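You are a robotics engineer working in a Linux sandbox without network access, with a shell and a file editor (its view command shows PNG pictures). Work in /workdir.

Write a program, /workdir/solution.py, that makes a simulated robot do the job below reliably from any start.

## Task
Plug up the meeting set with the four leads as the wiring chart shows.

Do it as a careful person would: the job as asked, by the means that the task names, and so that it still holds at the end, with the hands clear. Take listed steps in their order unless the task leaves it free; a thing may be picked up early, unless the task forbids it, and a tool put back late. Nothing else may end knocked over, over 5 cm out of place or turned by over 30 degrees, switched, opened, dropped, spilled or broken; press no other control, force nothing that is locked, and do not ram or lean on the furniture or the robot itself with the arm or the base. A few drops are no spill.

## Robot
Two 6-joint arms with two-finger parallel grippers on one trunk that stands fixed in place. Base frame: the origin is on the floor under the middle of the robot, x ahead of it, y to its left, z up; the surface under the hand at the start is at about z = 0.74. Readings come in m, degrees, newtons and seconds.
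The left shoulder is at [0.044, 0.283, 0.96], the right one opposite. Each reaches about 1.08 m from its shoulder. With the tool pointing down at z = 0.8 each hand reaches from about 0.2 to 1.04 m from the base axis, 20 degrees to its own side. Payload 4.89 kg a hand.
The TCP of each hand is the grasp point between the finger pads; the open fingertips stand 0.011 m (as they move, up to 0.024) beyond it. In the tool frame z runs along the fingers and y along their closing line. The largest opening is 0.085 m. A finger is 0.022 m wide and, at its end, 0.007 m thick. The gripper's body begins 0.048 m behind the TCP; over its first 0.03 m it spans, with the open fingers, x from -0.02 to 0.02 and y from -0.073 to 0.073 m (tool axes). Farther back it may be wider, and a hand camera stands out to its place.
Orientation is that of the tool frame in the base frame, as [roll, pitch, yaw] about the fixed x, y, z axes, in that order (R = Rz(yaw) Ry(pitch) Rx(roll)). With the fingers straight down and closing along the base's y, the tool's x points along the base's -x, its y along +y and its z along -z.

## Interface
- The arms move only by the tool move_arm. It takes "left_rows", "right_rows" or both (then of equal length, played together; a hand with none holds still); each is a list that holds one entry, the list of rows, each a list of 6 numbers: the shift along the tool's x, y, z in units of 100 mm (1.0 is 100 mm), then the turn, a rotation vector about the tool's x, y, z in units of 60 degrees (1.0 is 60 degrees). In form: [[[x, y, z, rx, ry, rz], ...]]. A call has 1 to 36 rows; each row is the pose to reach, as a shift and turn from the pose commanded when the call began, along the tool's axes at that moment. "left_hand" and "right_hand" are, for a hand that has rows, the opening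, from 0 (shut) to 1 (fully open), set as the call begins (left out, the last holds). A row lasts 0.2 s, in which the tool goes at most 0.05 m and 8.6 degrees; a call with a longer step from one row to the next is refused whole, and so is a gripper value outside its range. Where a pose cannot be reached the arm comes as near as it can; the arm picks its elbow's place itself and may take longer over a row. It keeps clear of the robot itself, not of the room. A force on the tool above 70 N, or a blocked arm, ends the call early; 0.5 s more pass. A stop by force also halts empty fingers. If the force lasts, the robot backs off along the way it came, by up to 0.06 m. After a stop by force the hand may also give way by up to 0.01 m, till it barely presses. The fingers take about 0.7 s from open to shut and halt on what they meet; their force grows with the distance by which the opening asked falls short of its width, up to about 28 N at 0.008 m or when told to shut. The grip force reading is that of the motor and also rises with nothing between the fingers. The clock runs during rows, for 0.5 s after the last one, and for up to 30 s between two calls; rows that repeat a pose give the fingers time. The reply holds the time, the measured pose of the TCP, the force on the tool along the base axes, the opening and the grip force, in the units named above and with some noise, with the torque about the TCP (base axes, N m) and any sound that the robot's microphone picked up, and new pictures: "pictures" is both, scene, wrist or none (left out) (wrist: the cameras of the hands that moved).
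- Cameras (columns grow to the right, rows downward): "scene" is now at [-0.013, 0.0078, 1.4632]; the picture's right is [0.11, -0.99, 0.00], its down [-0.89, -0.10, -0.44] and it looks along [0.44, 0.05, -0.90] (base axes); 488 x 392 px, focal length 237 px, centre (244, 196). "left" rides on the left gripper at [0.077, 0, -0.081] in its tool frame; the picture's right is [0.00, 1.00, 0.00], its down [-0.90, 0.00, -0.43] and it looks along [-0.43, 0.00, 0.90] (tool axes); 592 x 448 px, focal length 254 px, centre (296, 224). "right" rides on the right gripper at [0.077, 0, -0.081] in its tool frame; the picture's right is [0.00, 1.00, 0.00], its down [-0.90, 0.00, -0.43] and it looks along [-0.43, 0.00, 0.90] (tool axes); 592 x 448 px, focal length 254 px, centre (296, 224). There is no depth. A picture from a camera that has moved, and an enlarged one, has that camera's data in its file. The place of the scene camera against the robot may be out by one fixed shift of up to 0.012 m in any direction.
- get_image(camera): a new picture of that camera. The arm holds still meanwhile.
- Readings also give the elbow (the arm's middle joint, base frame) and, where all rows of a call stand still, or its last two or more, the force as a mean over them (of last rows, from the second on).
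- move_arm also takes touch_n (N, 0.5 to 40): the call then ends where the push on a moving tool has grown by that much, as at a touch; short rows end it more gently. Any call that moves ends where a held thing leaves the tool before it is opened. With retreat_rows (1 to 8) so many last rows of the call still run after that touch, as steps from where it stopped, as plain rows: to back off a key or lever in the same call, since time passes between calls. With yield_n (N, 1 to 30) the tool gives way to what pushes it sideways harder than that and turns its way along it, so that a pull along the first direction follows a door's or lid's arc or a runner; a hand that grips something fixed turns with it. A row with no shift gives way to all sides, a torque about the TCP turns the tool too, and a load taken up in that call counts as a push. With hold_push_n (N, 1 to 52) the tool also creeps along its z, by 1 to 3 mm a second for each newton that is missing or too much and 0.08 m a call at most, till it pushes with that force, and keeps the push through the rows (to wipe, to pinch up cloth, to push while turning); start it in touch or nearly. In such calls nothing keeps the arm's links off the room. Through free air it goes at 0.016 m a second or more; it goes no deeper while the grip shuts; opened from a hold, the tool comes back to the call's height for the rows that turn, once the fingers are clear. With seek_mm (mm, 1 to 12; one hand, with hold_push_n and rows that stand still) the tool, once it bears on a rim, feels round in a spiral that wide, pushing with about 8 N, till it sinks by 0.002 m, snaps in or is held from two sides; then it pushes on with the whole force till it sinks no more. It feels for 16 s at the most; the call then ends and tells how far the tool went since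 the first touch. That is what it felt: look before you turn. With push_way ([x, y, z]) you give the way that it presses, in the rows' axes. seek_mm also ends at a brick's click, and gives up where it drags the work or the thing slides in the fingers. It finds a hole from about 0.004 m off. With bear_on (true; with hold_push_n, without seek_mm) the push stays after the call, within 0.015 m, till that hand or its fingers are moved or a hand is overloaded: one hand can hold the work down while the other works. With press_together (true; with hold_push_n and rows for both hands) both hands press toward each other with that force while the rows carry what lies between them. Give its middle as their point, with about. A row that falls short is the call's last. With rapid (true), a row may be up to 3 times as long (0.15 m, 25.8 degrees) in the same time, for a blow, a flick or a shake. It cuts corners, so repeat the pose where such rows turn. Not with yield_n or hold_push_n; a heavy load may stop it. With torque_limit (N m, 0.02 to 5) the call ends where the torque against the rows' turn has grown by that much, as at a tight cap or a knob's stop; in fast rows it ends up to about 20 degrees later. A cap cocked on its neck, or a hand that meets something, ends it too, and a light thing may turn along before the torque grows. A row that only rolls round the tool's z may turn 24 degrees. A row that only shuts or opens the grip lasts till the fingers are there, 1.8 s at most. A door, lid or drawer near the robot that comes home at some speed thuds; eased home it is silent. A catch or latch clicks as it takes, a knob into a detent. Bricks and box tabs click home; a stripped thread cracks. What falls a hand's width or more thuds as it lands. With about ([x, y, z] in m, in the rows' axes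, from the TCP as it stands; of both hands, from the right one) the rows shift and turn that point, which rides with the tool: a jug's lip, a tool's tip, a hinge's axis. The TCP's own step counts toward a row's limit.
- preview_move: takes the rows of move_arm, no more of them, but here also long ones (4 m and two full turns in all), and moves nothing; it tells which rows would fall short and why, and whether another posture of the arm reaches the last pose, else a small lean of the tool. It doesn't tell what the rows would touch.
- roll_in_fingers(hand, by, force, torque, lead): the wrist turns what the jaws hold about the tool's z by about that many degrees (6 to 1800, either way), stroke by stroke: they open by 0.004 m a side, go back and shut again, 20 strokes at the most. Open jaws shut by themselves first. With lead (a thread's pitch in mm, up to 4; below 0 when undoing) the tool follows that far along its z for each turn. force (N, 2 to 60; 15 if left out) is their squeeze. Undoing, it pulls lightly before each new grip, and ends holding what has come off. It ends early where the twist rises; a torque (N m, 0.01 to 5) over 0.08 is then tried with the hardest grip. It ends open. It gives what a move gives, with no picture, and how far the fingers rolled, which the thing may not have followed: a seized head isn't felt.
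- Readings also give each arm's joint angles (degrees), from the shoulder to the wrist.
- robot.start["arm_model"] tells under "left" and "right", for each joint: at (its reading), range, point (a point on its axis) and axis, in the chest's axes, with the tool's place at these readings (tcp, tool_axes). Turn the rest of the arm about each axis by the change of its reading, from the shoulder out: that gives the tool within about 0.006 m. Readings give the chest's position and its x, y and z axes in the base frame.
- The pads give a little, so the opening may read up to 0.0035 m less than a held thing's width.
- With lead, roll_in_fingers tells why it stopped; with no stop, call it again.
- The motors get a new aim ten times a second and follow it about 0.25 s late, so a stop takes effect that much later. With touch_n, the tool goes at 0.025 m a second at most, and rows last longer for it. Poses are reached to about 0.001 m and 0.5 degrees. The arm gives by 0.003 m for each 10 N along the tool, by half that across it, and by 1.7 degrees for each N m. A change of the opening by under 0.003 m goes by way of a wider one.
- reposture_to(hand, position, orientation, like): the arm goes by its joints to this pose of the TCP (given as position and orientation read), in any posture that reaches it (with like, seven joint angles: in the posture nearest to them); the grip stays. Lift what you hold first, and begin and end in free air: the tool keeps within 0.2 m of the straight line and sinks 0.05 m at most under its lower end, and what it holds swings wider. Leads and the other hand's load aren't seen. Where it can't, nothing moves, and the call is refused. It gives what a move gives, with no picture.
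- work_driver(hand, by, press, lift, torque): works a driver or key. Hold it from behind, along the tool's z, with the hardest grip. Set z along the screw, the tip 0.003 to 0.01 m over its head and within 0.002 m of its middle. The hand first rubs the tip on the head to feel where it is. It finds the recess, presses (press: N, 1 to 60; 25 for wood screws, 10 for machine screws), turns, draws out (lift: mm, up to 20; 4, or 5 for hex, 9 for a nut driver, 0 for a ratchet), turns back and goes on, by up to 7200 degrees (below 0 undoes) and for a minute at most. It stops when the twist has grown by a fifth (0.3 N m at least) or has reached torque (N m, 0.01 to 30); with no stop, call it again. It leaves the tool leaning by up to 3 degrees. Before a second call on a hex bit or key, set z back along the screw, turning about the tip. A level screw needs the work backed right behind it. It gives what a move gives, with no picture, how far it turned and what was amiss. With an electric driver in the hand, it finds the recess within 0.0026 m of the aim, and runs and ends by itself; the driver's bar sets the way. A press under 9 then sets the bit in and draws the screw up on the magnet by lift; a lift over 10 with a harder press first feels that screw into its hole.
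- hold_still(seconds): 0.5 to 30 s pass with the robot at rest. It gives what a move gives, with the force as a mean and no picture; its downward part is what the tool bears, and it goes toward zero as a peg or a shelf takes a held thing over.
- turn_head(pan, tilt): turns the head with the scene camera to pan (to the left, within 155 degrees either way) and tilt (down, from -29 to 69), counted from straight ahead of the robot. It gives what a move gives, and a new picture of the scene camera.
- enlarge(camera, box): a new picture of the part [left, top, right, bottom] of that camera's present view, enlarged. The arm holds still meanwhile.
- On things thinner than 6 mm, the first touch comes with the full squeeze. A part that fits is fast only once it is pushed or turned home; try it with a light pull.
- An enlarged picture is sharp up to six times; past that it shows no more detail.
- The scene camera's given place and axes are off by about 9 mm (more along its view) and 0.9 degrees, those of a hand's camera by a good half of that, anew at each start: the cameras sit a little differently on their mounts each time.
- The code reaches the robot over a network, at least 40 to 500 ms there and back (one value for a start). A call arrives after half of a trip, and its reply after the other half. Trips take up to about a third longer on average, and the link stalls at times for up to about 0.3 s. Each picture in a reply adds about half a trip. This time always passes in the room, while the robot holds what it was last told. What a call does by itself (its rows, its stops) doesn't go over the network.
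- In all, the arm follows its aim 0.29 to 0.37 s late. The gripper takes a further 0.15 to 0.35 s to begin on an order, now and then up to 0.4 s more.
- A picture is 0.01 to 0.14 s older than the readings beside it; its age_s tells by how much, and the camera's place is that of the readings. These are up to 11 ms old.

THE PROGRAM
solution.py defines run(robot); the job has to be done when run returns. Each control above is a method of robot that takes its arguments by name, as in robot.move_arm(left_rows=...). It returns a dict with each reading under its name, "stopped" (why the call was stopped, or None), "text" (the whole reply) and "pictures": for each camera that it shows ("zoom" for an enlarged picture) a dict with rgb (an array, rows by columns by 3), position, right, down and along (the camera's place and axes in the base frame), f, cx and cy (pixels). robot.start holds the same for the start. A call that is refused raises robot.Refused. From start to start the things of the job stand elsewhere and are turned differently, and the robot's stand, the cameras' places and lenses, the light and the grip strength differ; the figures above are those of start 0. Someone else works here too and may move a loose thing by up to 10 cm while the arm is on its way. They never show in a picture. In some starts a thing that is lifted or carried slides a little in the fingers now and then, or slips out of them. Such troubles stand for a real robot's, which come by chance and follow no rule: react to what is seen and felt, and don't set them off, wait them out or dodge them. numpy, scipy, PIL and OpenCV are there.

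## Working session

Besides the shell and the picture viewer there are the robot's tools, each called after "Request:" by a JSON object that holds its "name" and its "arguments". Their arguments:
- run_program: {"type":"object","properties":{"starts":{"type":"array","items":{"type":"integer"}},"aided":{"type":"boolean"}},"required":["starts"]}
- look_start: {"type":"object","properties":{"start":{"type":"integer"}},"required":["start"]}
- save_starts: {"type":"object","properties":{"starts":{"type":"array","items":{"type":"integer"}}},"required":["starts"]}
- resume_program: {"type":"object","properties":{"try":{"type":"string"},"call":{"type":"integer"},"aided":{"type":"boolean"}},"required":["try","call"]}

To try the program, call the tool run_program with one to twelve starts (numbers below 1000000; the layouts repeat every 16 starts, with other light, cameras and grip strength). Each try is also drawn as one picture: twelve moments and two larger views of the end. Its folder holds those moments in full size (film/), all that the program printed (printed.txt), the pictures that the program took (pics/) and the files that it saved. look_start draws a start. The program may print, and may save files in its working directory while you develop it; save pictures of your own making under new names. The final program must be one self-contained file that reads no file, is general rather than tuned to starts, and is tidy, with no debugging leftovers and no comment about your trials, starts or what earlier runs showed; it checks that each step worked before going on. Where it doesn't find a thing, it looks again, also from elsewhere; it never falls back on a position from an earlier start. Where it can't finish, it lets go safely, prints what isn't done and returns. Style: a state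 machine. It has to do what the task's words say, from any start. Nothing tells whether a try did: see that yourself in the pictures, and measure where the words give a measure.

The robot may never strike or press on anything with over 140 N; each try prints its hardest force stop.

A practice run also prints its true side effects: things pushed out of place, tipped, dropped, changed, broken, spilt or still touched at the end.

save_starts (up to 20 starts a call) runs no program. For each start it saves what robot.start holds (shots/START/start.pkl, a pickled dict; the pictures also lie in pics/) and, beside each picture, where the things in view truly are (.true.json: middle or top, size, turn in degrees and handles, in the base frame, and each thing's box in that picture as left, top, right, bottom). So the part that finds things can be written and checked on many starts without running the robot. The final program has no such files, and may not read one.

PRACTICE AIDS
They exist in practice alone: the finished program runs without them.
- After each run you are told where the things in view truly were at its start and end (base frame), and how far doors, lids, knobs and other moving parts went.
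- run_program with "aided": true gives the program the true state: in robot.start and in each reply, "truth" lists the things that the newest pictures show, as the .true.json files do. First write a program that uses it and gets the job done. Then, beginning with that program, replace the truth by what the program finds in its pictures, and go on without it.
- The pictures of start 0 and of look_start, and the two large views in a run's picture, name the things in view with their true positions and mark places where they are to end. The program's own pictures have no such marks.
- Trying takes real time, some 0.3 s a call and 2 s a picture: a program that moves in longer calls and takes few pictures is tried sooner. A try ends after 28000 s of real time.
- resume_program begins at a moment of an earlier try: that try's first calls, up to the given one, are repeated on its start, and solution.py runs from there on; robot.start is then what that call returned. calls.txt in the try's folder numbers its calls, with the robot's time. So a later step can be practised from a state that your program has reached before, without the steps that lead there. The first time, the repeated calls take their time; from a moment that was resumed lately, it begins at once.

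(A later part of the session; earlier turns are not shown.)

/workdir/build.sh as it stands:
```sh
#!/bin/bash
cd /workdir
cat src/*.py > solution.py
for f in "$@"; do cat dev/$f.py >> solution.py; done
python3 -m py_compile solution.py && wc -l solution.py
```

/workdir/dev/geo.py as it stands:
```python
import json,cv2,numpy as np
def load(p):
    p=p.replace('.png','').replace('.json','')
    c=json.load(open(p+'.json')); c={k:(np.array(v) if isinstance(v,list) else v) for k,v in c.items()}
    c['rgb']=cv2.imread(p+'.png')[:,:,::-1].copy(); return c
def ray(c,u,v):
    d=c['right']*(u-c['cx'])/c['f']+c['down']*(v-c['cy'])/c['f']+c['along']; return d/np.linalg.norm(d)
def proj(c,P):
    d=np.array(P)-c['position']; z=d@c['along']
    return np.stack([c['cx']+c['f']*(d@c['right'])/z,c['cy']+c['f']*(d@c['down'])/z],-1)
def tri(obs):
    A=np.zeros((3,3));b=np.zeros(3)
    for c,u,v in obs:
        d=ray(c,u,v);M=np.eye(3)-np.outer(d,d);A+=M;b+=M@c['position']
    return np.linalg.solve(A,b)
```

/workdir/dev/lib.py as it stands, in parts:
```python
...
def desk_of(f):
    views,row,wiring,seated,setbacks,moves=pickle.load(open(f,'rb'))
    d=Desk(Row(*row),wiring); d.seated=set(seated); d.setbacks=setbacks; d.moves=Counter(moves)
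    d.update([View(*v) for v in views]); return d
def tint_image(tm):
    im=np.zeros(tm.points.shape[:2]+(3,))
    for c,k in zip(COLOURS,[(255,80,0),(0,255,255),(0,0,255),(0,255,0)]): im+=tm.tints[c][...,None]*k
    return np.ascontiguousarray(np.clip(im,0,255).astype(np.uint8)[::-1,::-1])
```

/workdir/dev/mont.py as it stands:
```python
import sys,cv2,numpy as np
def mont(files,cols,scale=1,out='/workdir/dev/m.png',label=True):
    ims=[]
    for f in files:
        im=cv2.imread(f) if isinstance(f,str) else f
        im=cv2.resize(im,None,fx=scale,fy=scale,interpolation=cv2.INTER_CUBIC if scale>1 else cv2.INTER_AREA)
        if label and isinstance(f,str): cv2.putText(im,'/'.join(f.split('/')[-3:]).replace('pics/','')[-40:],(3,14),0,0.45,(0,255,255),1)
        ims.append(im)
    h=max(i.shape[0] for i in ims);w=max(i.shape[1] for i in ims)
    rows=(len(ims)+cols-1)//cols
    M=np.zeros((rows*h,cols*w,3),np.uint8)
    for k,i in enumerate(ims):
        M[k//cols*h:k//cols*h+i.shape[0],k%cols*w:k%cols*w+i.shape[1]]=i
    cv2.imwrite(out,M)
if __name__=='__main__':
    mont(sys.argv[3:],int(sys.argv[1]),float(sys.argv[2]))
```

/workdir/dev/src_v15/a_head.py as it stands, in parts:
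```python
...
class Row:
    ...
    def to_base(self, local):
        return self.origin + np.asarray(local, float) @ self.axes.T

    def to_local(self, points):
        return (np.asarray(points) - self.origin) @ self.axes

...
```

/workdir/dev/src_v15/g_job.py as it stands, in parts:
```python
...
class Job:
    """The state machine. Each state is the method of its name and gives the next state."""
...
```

View /workdir/dev/m1.png

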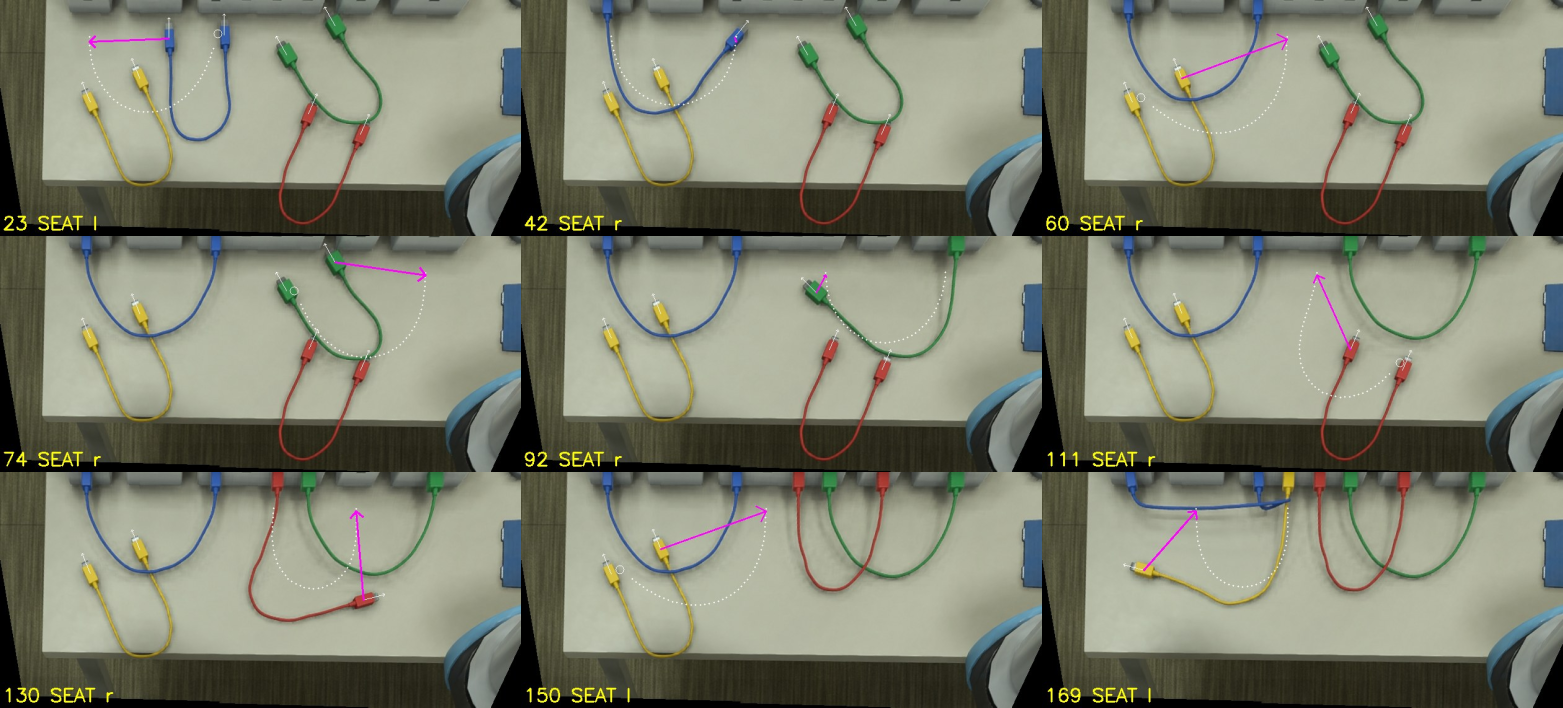

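View /workdir/dev/m.png

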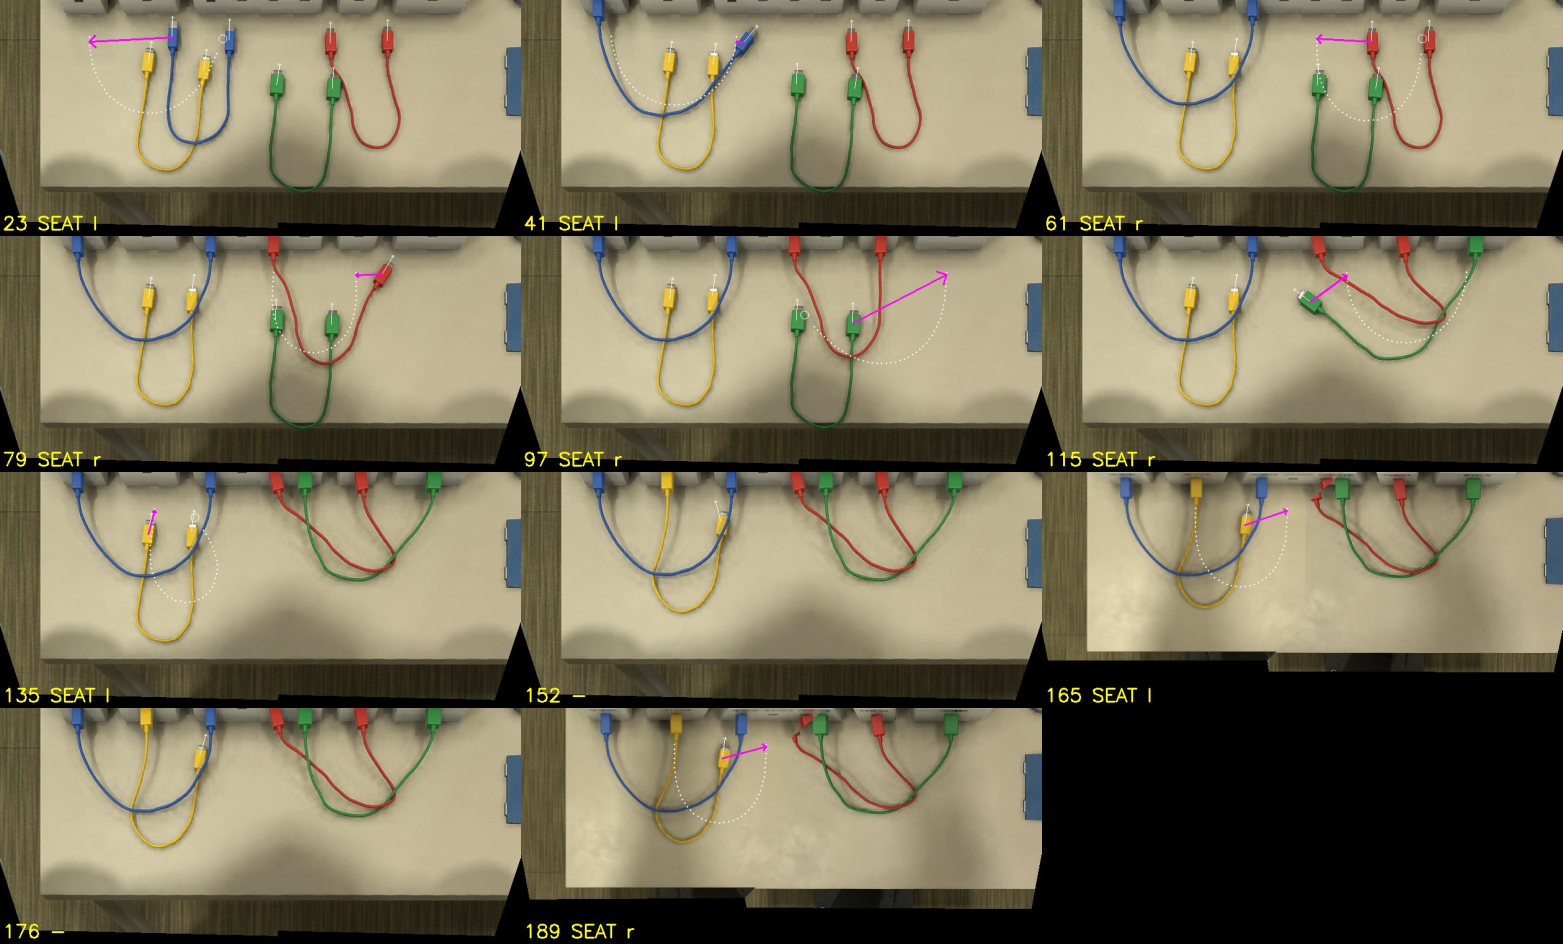

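```bash
cd /workdir && cat > dev/t_starts.py <<'E'
exec(open('/workdir/dev/lib.py').read())
ims=[]
for n in range(16):
    d=glob.glob('/workdir/runs/01[56]_start%d'%n)[0]
    desk=desk_of(sorted(glob.glob(d+'/desk*.pkl'))[0]); tm=desk.map
    im=tint_image(tm)
    def P(p):
        c = (desk.row.to_local(p)[:2] - tm.low) / tm.STEP
        return int(im.shape[1] - 1 - c[1]), int(im.shape[0] - 1 - c[0])
    for c,st in desk.leads.items():
        for p in st[frozenset()].cable: cv2.circle(im,P(p),1,(200,200,200),-1)
    cv2.line(im,P(desk.row.to_base([-.27,.345,0])),P(desk.row.to_base([-.27,-.42,0])),(120,120,120))
    cv2.line(im,P(desk.row.to_base([-.27,.345,0])),P(desk.row.to_base([0,.345,0])),(120,120,120))
    cv2.putText(im,'%d face %.2f'%(n,desk.row.origin[0]),(4,im.shape[0]-10),0,1,(255,255,255),2)
    ims.append(im)
mont(ims,3,0.62)
E
python3 dev/t_starts.py
```

```text
(no output)
```

View /workdir/dev/m.png

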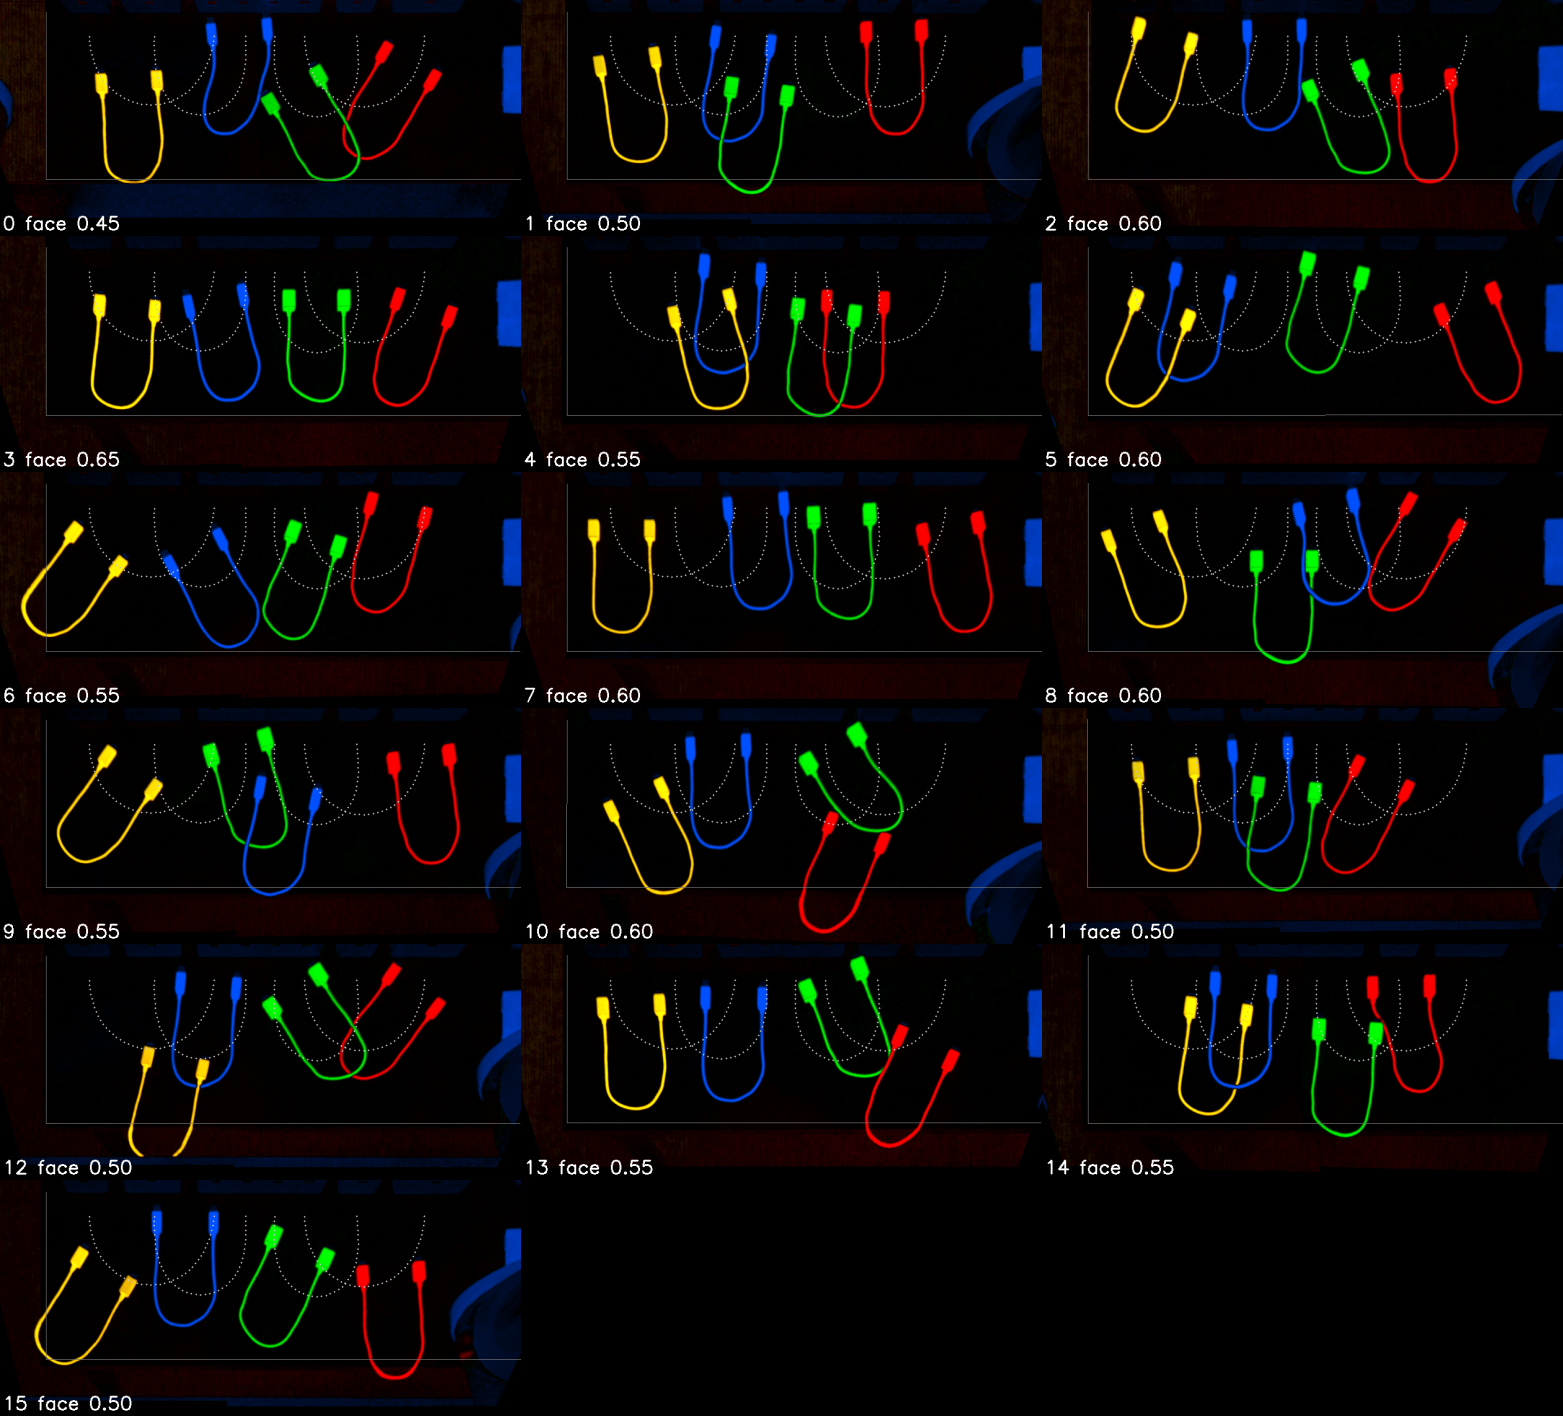

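```bash
cd /workdir && for p in "015_start6 184" "016_start13 388" "016_start8 284" "016_start9 78" "016_start12 70" "016_start12 59" "016_start14 165"; do set -- $p; echo "== $p"; grep -A22 "plan #$2 " runs/$1/log.txt | sed '/!!/q' | cut -c1-170; done; grep -B9 -A8 "survey the arm" runs/016_start12/log.txt | cut -c1-250
```

```text
== 015_start6 184
  plan #184 SEAT 0 blue [-114.   171.   -25.5] [37.5  0.   0. ] left 15.0 yaw 37
INSPECT (t=376)
    #185 t381.9 l n20 [-121.5  163.   158.6] [-180.0, -0.3, -142.6] F[ 0.5 -1.  -0.1] w24.6 g0 left_hand=0.29
    #186 enlarge left
      truth [-114.  172.  -26.] yaw 38.0 tilt 90 [0.74, 0.753]
      truth [-14.  72.  -0.] yaw 0.0 tilt 90 [0.765, 0.779]
      fit blue [-108.2  175.7  -24.4] [38.5 -0.1 -0.7] share 0.51  change [ 1.9 -0.5  1.5] [-0.7 -0.1  1. ]
    #187 preview ok
    #188 t385.2 l n6 [-113.2  172.5   43. ] [179.9, 15.0, -141.5] F[ 0.5  0.1 -0.5] w24.6 g0 
    #189 enlarge left
      truth [-114.  172.  -26.] yaw 38.0 tilt 90 [0.74, 0.753]
      truth [-14.  72.  -0.] yaw 0.0 tilt 90 [0.765, 0.779]
      fit blue [-115.7  170.2  -20.2] [ 38.6  -1.4 -80.1] share 0.67  change [-9.3  0.2  4.3] [100.6  -0.9   1.3]
  !!  inspect the plug lies on its side
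== 016_start13 388
  plan #388 SEAT 0 blue [-78.  149.  -25.5] [7.5 0.  0. ] right 15.0 yaw 8
INSPECT (t=725)
    #389 t732.3 r n27 [-84.7 148.1 157.5] [-179.8, 0.1, -172.8] F[ 0.3  0.6 -0.3] w24.9 g0 right_hand=0.29
    #390 enlarge right
      truth [-76. 153. -25.] yaw 14.0 tilt 87 [0.739, 0.755]
      truth [-13.  72.   1.] yaw -1.0 tilt 88 [0.765, 0.78]
      fit blue [-77.6 151.4 -28.8] [10.3 -1.   6.5] share 0.67  change [-0.8 -0.5 -3.1] [ 6.4 -1.3 -4.6]
    #391 preview ok
    #392 t735.4 r n6 [-85.  149.9  38.6] [179.9, 15.8, -169.7] F[ 0.3 -0.   0.2] w24.9 g0 
    #393 enlarge right
      truth [-76. 153. -25.] yaw 14.0 tilt 87 [0.739, 0.755]
      truth [-13.  72.   1.] yaw -1.0 tilt 88 [0.765, 0.78]
      fit blue [-79.  151.9 -25.2] [ 14.2   7.1 -86.7] share 0.85  change [-1.2  1.2  3.5] [86.4  9.  -4.1]
  !!  inspect the plug lies on its side
== 016_start8 284
  plan #284 SEAT 7 green [-126.  136.  -26.] [0. 0. 0.] right 15.0 yaw 0
INSPECT (t=539)
    #285 t546.0 r n24 [-133.1  135.1  155.9] [180.0, 0.0, 179.9] F[0.3 1.  0.2] w31.3 g0 right_hand=0.36
    #286 enlarge right
      truth [-124.  138.  -22.] yaw -4.0 tilt 90 [0.74, 0.761]
      truth [-283.  138. -243.] yaw -105.0 tilt 5 [0.503, 0.554]
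      fit green [-120.   134.7  -31.4] [ -7.7  -2.4 -19.6] share 0.20  change [ 2.  -2.3 -5.2] [-19.7  -1.1  -8.1]
    #287 preview ok
    #288 t549.3 r n6 [-128.2  134.3   42.4] [-179.9, 17.3, 172.4] F[0.5 0.  0.1] w31.3 g0 
    #289 enlarge right
      truth [-124.  138.  -22.] yaw -4.0 tilt 90 [0.74, 0.761]
      truth [-283.  138. -243.] yaw -105.0 tilt 5 [0.503, 0.554]
      fit green [-123.7  138.4  -23.4] [ 1.8 -2.1 89.9] share 0.88  change [-3.8  0.2  8.7] [-70.   -8.    6.1]
  !!  inspect the plug lies on its side
== 016_start9 78
  plan #78 SEAT 0 blue [ -87.  -112.   -25.5] [-45.   0.   0.] left 15.0 yaw -45
INSPECT (t=186)
    #79 t198.3 l n29 [ -92.3 -110.2  155.5] [179.8, -0.4, 135.1] F[ 0.4 -1.   0.2] w25.2 g0 left_hand=0.29
    #80 enlarge left
      truth [ -94. -108.  -12.] yaw -45.0 tilt 89 [0.753, 0.767]
      truth [ -98. -112.  -26.] yaw -6.0 tilt 90 [0.74, 0.753]
      fit blue [ -98.6 -110.6  -26.8] [-6.4  0.3  1.2] share 0.52  change [-4.9  1.8 -1.1] [1.2 0.3 1.1]
    #81 preview ok
    #82 t202.6 l n9 [-108.3 -108.1   42.8] [-179.7, 14.9, 173.5] F[-0.1 -0.   0. ] w25.2 g0 
    #83 enlarge left
      truth [ -94. -108.  -12.] yaw -45.0 tilt 89 [0.753, 0.767]
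      truth [ -98. -112.  -26.] yaw -6.0 tilt 90 [0.74, 0.753]
      fit blue [ -95.  -111.4  -30.7] [-6.5 -5.7 68.6] share 0.46  change [ 3.6 -0.5 -3.9] [67.4 -5.2  3.6]
  !!  inspect the plug does not show clearly
== 016_start12 70
  plan #70 SET_ASIDE 6 red [ -84.  -283.   -26.5] [-37.5   0.    0. ] left 15.0 yaw -38
INSPECT (t=150)
    #71 t158.0 l n17 [-162.5  305.8  242.4] [-180.0, 0.1, 163.9] F[-0.1  0.2  0.1] w27.2 g0 left_hand=0.32
    #72 t161.9 l n16 [ -93.8 -278.6  156.2] [179.8, 0.0, 142.3] F[-0.1 -0.7  0.4] w27.2 g0 left_hand=0.32
    #73 enlarge left
      truth [ -29. -213.  -28.] yaw -35.0 tilt 90 [0.74, 0.751]
      truth [ -84. -285.  -28.] yaw -37.0 tilt 90 [0.74, 0.751]
      fit red [ -82.8 -284.7  -27.8] [-37.    0.7   0.2] share 0.99  change [ 0.5 -0.4 -1.3] [0.2 0.7 0.5]
    #74 preview left hand would fall short: row 7 (row 7: the arm would meet the other arm; short by 0.032 m and 0.0 degrees; no clear posture reaches the last pose from 
  !!  inspect the plug cannot be taken as it lies
== 016_start12 59
  plan #59 SEAT 3 yellow [-120.   171.   -26.5] [15.  0.  0.] left 15.0 yaw 15
INSPECT (t=129)
    #60 t138.5 l n22 [-126.9  170.   158.2] [-179.9, -0.2, -164.7] F[ 0.  -1.2  0.1] w27.2 g0 left_hand=0.32
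    #61 enlarge left
      truth [-129.  202.  -28.] yaw -11.0 tilt 90 [0.74, 0.751]
      truth [-121.  170.  -26.] yaw 17.0 tilt 86 [0.739, 0.754]
      fit yellow [-119.1  171.3  -28.2] [17.5  1.9 -0.1] share 0.96  change [ 2.1  0.8 -1.7] [-0.1  1.9  2.5]
    #62 preview ok
    #63 t141.2 l n6 [-125.   170.3   40.5] [-180.0, 13.0, -162.6] F[ 0.6 -0.4 -0. ] w27.2 g0 
    #64 enlarge left
      truth [-129.  202.  -28.] yaw -11.0 tilt 90 [0.74, 0.751]
      truth [-121.  170.  -26.] yaw 17.0 tilt 86 [0.739, 0.754]
      fit yellow [-118.3  171.4  -27.6] [17.4  3.8 -0. ] share 0.99  change [ 0.8 -0.2  0.6] [ 0.1  1.8 -0.1]
GRASP (t=141)
    #65 t142.4 l n1 [-124.8  168.2   13.9] [180.0, 11.4, -162.6] F[0.5 0.4 0. ] w27.2 g0 
    #66 t144.0 l n2 [-124.8  168.9    0. ] [180.0, 11.4, -162.6] F[0.9 0.9 0.9] w27.2 g0 touch_n=7.00 | touch
  !!  grasp something is under a finger
== 016_start14 165
  plan #165 SEAT 3 yellow [-67.   91.  -26.5] [-7.5  0.   0. ] left 15.0 yaw -8
INSPECT (t=321)
    #166 t326.9 l n20 [-72.6  94.  155.4] [-179.9, -0.2, 172.5] F[ 0.4 -0.9  0. ] w26.7 g0 left_hand=0.32
    #167 enlarge left
      truth [-14. 170.  -0.] yaw 0.0 tilt 90 [0.766, 0.778]
      truth [-67.  90. -27.] yaw -8.0 tilt 90 [0.74, 0.751]
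      fit yellow [-64.7  90.2 -30.6] [-7.8  0.  -1.5] share 0.78  change [-0.6 -0.8 -3.7] [-1.5  0.  -0.3]
    #168 preview ok
    #169 t329.6 l n6 [-73.   91.   40.9] [179.8, 15.2, 172.1] F[ 0.2 -0.1  0.1] w26.7 g0 
    #170 enlarge left
      truth [-14. 170.  -0.] yaw 0.0 tilt 90 [0.766, 0.778]
      truth [-67.  90. -27.] yaw -8.0 tilt 90 [0.74, 0.751]
      fit yellow [-64.5  89.7 -29.4] [-7.7 -1.9 -0.7] share 0.76  change [ 0.3 -0.6  1.2] [ 0.9 -1.9  0.1]
    #171 t331.9 l n4 [-73.1  90.9  40.7] [179.8, 15.2, 172.1] F[-0.  0. -0.] w22.6 g0 left_hand=0.27
GRASP (t=332)
    #172 t333.0 l n1 [-72.8  91.8  14.4] [-179.9, 17.0, 172.3] F[ 1.1 -1.   1.3] w22.6 g0 
    #173 t334.6 l n2 [-72.2  89.9   4.3] [-179.7, 17.2, 172.3] F[-2.   0.3  1. ] w22.6 g0 touch_n=7.00 | touch
  !!  grasp something is under a finger
    #193 t379.8 l n4 [-116.2 -262.7   -7.3] [179.8, 0.0, 143.7] F[ 0.1 -0.1 -0. ] w3.5 g28 left_hand=0.00
DRAW (t=380)
    #194 t383.7 l n16 [-148.4 -291.6   11.3] [-179.9, 0.1, 156.0] F[ 0.2  0.6 -0.5] w3.5 g28 
    #195 t385.2 l n2 [-148.3 -291.4   -3.8] [-179.9, 0.1, 156.0] F[-0.1  0.4  1.2] w3.5 g28 touch_n=6.00
RELEASE (t=385)
    #196 t387.1 l n4 [-148.3 -291.5   -3.8] [179.6, -0.1, 156.0] F[-0.   0.1  0.1] w12.9 g0 left_hand=0.15
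    #197 t388.5 l n3 [-152.1 -290.6   26.5] [179.6, 0.0, 156.0] F[ 0.2 -0.4  0.1] w12.9 g0 
SURVEY (t=388)
    #198 t389.4 l n18 [-152.5 -290.6   52.1] [179.6, -0.1, 156.0] F[-0.5  0.6 -1.1] w12.9 g0  | left hand out of reach, approached as far as the arm can: row 1 (row 1: the arm would meet the other arm; short by 0.007 m and 0.0 degrees)
  !!  survey the arm fell short
RECOVER (t=389)
    #199 t390.3 l n18 [-152.4 -290.8   52. ] [179.6, -0.1, 156.0] F[0.  0.7 0.7] w12.9 g0  | left hand out of reach, approached as far as the arm can: row 1 (row 1: the arm would meet the other arm; short by 0.035 m and 0.0 degrees)
    #200 t391.2 l n4 [-152.4 -290.8   52. ] [179.6, -0.1, 156.0] F[ 0.7 -1.   0.3] w12.9 g0  | left hand out of reach, approached as far as the arm can: row 1 (row 1: the arm would meet the other arm; short by 0.035 m and 0.0 degrees)
    #201 reposture_to 
SURVEY (t=395)
    #202 enlarge scene
    #203 enlarge scene
CHOOSE (t=395)
```

```bash
cd /workdir && cat > dev/exp.py <<'E'

CARRY_HEIGHT = 0.11
Job.MOST_ROUNDS = 3
E
./build.sh hook exp
```

```text
1592 solution.py
```

Request:
{"name": "run_program", "arguments": {"starts": [8,9,14]}}

```text
start 8: the program ran to its end; ended at 192 s after 79 calls; force stops 0; side effects: none; picture: runs/017_start8/film.png
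truly, at the start (base frame, m): blue lead middle [0.462, -0.183, 0.744]; blue plug middle [0.551, -0.121, 0.746], turned -76.0 degrees; blue plug middle [0.573, -0.208, 0.746], turned -76.0 degrees; yellow lead middle [0.427, 0.11, 0.743]; yellow plug middle [0.505, 0.187, 0.745], turned -69.0 degrees; yellow plug middle [0.537, 0.103, 0.745], turned -69.0 degrees; red lead middle [0.457, -0.289, 0.743]; red plug middle [0.567, -0.298, 0.745], turned -119.0 degrees; red plug middle [0.524, -0.377, 0.745], turned -119.0 degrees; green lead middle [0.371, -0.099, 0.743]; green plug middle [0.472, -0.053, 0.746], turned -90.0 degrees; green plug middle [0.472, -0.143, 0.746], turned -90.0 degrees; blue mailer left inner wall middle [0.493, -0.551, 0.741], turned to 0.0 degrees (shut 90.0, open 0.0); grey travel mouse middle [0.66, -0.545, 0.751], turned -82.0 degrees; blue mailer left wall top middle [0.493, -0.585, 0.741], turned to 0.0 degrees (shut 90.0, open 0.0); blue mailer left outer wall middle [0.493, -0.62, 0.741], turned to -0.0 degrees (shut 90.0, open 0.0)
truly, at the end (base frame, m): blue lead middle [0.496, 0.052, 0.76]; blue plug middle [0.586, 0.15, 0.772], turned -90.0 degrees; blue plug middle [0.586, -0.053, 0.773], turned -90.0 degrees; yellow lead middle [0.427, 0.11, 0.743]; yellow plug middle [0.505, 0.187, 0.745], turned -69.0 degrees; yellow plug middle [0.537, 0.103, 0.745], turned -69.0 degrees; red lead middle [0.47, -0.222, 0.751]; red plug middle [0.584, -0.149, 0.772], turned -90.0 degrees; red plug middle [0.521, -0.36, 0.745], turned -140.0 degrees; green lead middle [0.375, -0.09, 0.743]; green plug middle [0.476, -0.018, 0.746], turned -76.0 degrees; green plug middle [0.472, -0.144, 0.746], turned -90.0 degrees; blue mailer front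 wall middle [0.402, -0.75, 0.741], turned to 0.0 degrees (shut 90.0, open 0.0); blue mailer left front ear middle [0.403, -0.629, 0.741], turned to -0.0 degrees (shut 90.0, open 0.0); blue mailer right front ear middle [0.403, -0.871, 0.741], turned to -0.0 degrees (shut 90.0, open 0.0); blue mailer middle [0.493, -0.75, 0.741], turned -90.0 degrees
truly, parts that move: blue mailer left inner wall turns from 90 (shut) to 0 (open) degrees: 0 at the start, 0 to 0 on the way, 0 at the end; blue mailer left wall top turns from 90 (shut) to 0 (open) degrees: 0 at the start, 0 to 0 on the way, 0 at the end; blue mailer left outer wall turns from 90 (shut) to 0 (open) degrees: -0 at the start, -0 to -0 on the way, -0 at the end; blue mailer front wall turns from 90 (shut) to 0 (open) degrees: 0 at the start, 0 to 0 on the way, 0 at the end; blue mailer left front ear turns from 90 (shut) to 0 (open) degrees: -0 at the start, -0 to -0 on the way, -0 at the end; blue mailer right front ear turns from 90 (shut) to 0 (open) degrees: -0 at the start, -0 to -0 on the way, -0 at the end
Not done: no plug is home in speaker, hub port 2, hub port 4, camera, screen.

start 9: the program ran to its end; ended at 194 s after 77 calls; force stops 0; side effects: none; picture: runs/017_start9/film.png
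truly, at the start (base frame, m): blue lead middle [0.333, -0.098, 0.744]; blue plug middle [0.443, -0.075, 0.747], turned -101.0 degrees; blue plug middle [0.424, -0.163, 0.746], turned -102.0 degrees; yellow lead middle [0.383, 0.191, 0.743]; yellow plug middle [0.492, 0.168, 0.745], turned -125.0 degrees; yellow plug middle [0.439, 0.095, 0.745], turned -125.0 degrees; red lead middle [0.387, -0.347, 0.743]; red plug middle [0.481, -0.288, 0.745], turned -82.0 degrees; red plug middle [0.494, -0.378, 0.745], turned -82.0 degrees; green lead middle [0.408, -0.069, 0.743]; green plug middle [0.493, 0.002, 0.746], turned -74.0 degrees; green plug middle [0.518, -0.084, 0.746], turned -74.0 degrees; wiring chart middle [0.799, 0.002, 0.873], turned -81.0 degrees; grey travel mouse middle [0.61, -0.495, 0.751], turned -82.0 degrees; blue mailer left lid wing middle [0.623, -0.589, 0.741], turned to 0.0 degrees (shut 90.0, open 0.0); blue mailer left back ear middle [0.532, -0.579, 0.741], turned to 0.0 degrees (shut 90.0, open 0.0)
truly, at the end (base frame, m): blue lead middle [0.346, -0.238, 0.749]; blue plug middle [0.434, -0.186, 0.748], turned 135.0 degrees; blue plug middle [0.431, -0.216, 0.747], turned 85.0 degrees; yellow lead middle [0.327, 0.199, 0.743]; yellow plug middle [0.424, 0.221, 0.745], turned -112.0 degrees; yellow plug middle [0.42, 0.116, 0.745], turned -115.0 degrees; red lead middle [0.387, -0.347, 0.743]; red plug middle [0.481, -0.288, 0.745], turned -82.0 degrees; red plug middle [0.494, -0.378, 0.745], turned -82.0 degrees; green lead middle [0.443, -0.242, 0.76]; green plug middle [0.535, -0.147, 0.772], turned -90.0 degrees; green plug middle [0.534, -0.342, 0.773], turned -93.0 degrees; blue mailer front wall middle [0.353, -0.7, 0.741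], turned to 0.0 degrees (shut 90.0, open 0.0); blue mailer left front ear middle [0.354, -0.579, 0.741], turned to -0.0 degrees (shut 90.0, open 0.0); blue mailer right front ear middle [0.354, -0.821, 0.741], turned to -0.0 degrees (shut 90.0, open 0.0); blue mailer middle [0.443, -0.7, 0.741], turned -90.0 degrees
truly, parts that move: blue mailer left lid wing turns from 90 (shut) to 0 (open) degrees: 0 at the start, 0 to 0 on the way, 0 at the end; blue mailer left back ear turns from 90 (shut) to 0 (open) degrees: 0 at the start, 0 to 0 on the way, 0 at the end; blue mailer left front ear turns from 90 (shut) to 0 (open) degrees: -0 at the start, -0 to -0 on the way, -0 at the end; blue mailer left outer wall turns from 90 (shut) to 0 (open) degrees: -0 at the start, -0 to -0 on the way, -0 at the end; blue mailer left wall top turns from 90 (shut) to 0 (open) degrees: 0 at the start, 0 to 0 on the way, 0 at the end; blue mailer left inner wall turns from 90 (shut) to 0 (open) degrees: 0 at the start, 0 to 0 on the way, 0 at the end; blue mailer front wall turns from 90 (shut) to 0 (open) degrees: 0 at the start, 0 to 0 on the way, 0 at the end; blue mailer right front ear turns from 90 (shut) to 0 (open) degrees: -0 at the start, -0 to -0 on the way, -0 at the end
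Not done: no plug is home in network box, speaker, hub port 1, hub port 2, hub port 3, camera.

start 14: the program ran to its end; ended at 177 s after 79 calls; force stops 0; side effects: none; picture: runs/017_start14/film.png
truly, at the start (base frame, m): blue lead middle [0.403, 0.121, 0.744]; blue plug middle [0.508, 0.159, 0.746], turned -94.0 degrees; blue plug middle [0.503, 0.07, 0.746], turned -93.0 degrees; yellow lead middle [0.362, 0.169, 0.743]; yellow plug middle [0.468, 0.199, 0.745], turned -97.0 degrees; yellow plug middle [0.456, 0.11, 0.745], turned -99.0 degrees; red lead middle [0.403, -0.154, 0.743]; red plug middle [0.5, -0.09, 0.745], turned -89.0 degrees; red plug middle [0.502, -0.18, 0.745], turned -89.0 degrees; green lead middle [0.329, -0.042, 0.743]; green plug middle [0.433, -0.005, 0.746], turned -94.0 degrees; green plug middle [0.427, -0.094, 0.746], turned -94.0 degrees; grey travel mouse middle [0.61, -0.395, 0.751], turned -82.0 degrees; blue mailer left inner wall middle [0.443, -0.401, 0.741], turned to 0.0 degrees (shut 90.0, open 0.0); blue mailer left wall top middle [0.443, -0.435, 0.741], turned to 0.0 degrees (shut 90.0, open 0.0); blue mailer left back ear middle [0.532, -0.479, 0.741], turned to 0.0 degrees (shut 90.0, open 0.0)
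truly, at the end (base frame, m): blue lead middle [0.445, 0.198, 0.758]; blue plug middle [0.536, 0.3, 0.772], turned -90.0 degrees; blue plug middle [0.537, 0.097, 0.772], turned -90.0 degrees; yellow lead middle [0.364, 0.172, 0.743]; yellow plug middle [0.468, 0.199, 0.745], turned -98.0 degrees; yellow plug middle [0.462, 0.129, 0.745], turned -91.0 degrees; red lead middle [0.427, -0.074, 0.754]; red plug middle [0.534, 0.001, 0.773], turned -90.0 degrees; red plug middle [0.506, -0.168, 0.745], turned -122.0 degrees; green lead middle [0.329, -0.042, 0.743]; green plug middle [0.433, -0.005, 0.746], turned -94.0 degrees; green plug middle [0.426, -0.093, 0.746], turned -93.0 degrees; blue mailer right front ear middle [0.353, -0.721, 0.741], turned to -0.0 degrees (shut 90.0, open 0.0); blue mailer front wall middle [0.352, -0.6, 0.741], turned to 0.0 degrees (shut 90.0, open 0.0); blue mailer right outer wall middle [0.443, -0.73, 0.741], turned to -0.0 degrees (shut 90.0, open 0.0); blue mailer right wall top middle [0.443, -0.765, 0.741], turned to 0.0 degrees (shut 90.0, open 0.0)
truly, parts that move: blue mailer left inner wall turns from 90 (shut) to 0 (open) degrees: 0 at the start, 0 to 0 on the way, 0 at the end; blue mailer left wall top turns from 90 (shut) to 0 (open) degrees: 0 at the start, 0 to 0 on the way, 0 at the end; blue mailer left back ear turns from 90 (shut) to 0 (open) degrees: 0 at the start, 0 to 0 on the way, 0 at the end; blue mailer right front ear turns from 90 (shut) to 0 (open) degrees: -0 at the start, -0 to -0 on the way, -0 at the end; blue mailer front wall turns from 90 (shut) to 0 (open) degrees: 0 at the start, 0 to 0 on the way, 0 at the end; blue mailer right outer wall turns from 90 (shut) to 0 (open) degrees: -0 at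 the start, -0 to -0 on the way, -0 at the end; blue mailer right wall top turns from 90 (shut) to 0 (open) degrees: 0 at the start, 0 to 0 on the way, 0 at the end; blue mailer left front ear turns from 90 (shut) to 0 (open) degrees: -0 at the start, -0 to -0 on the way, -0 at the end
Not done: no plug is home in speaker, hub port 2, hub port 4, camera, screen.
```

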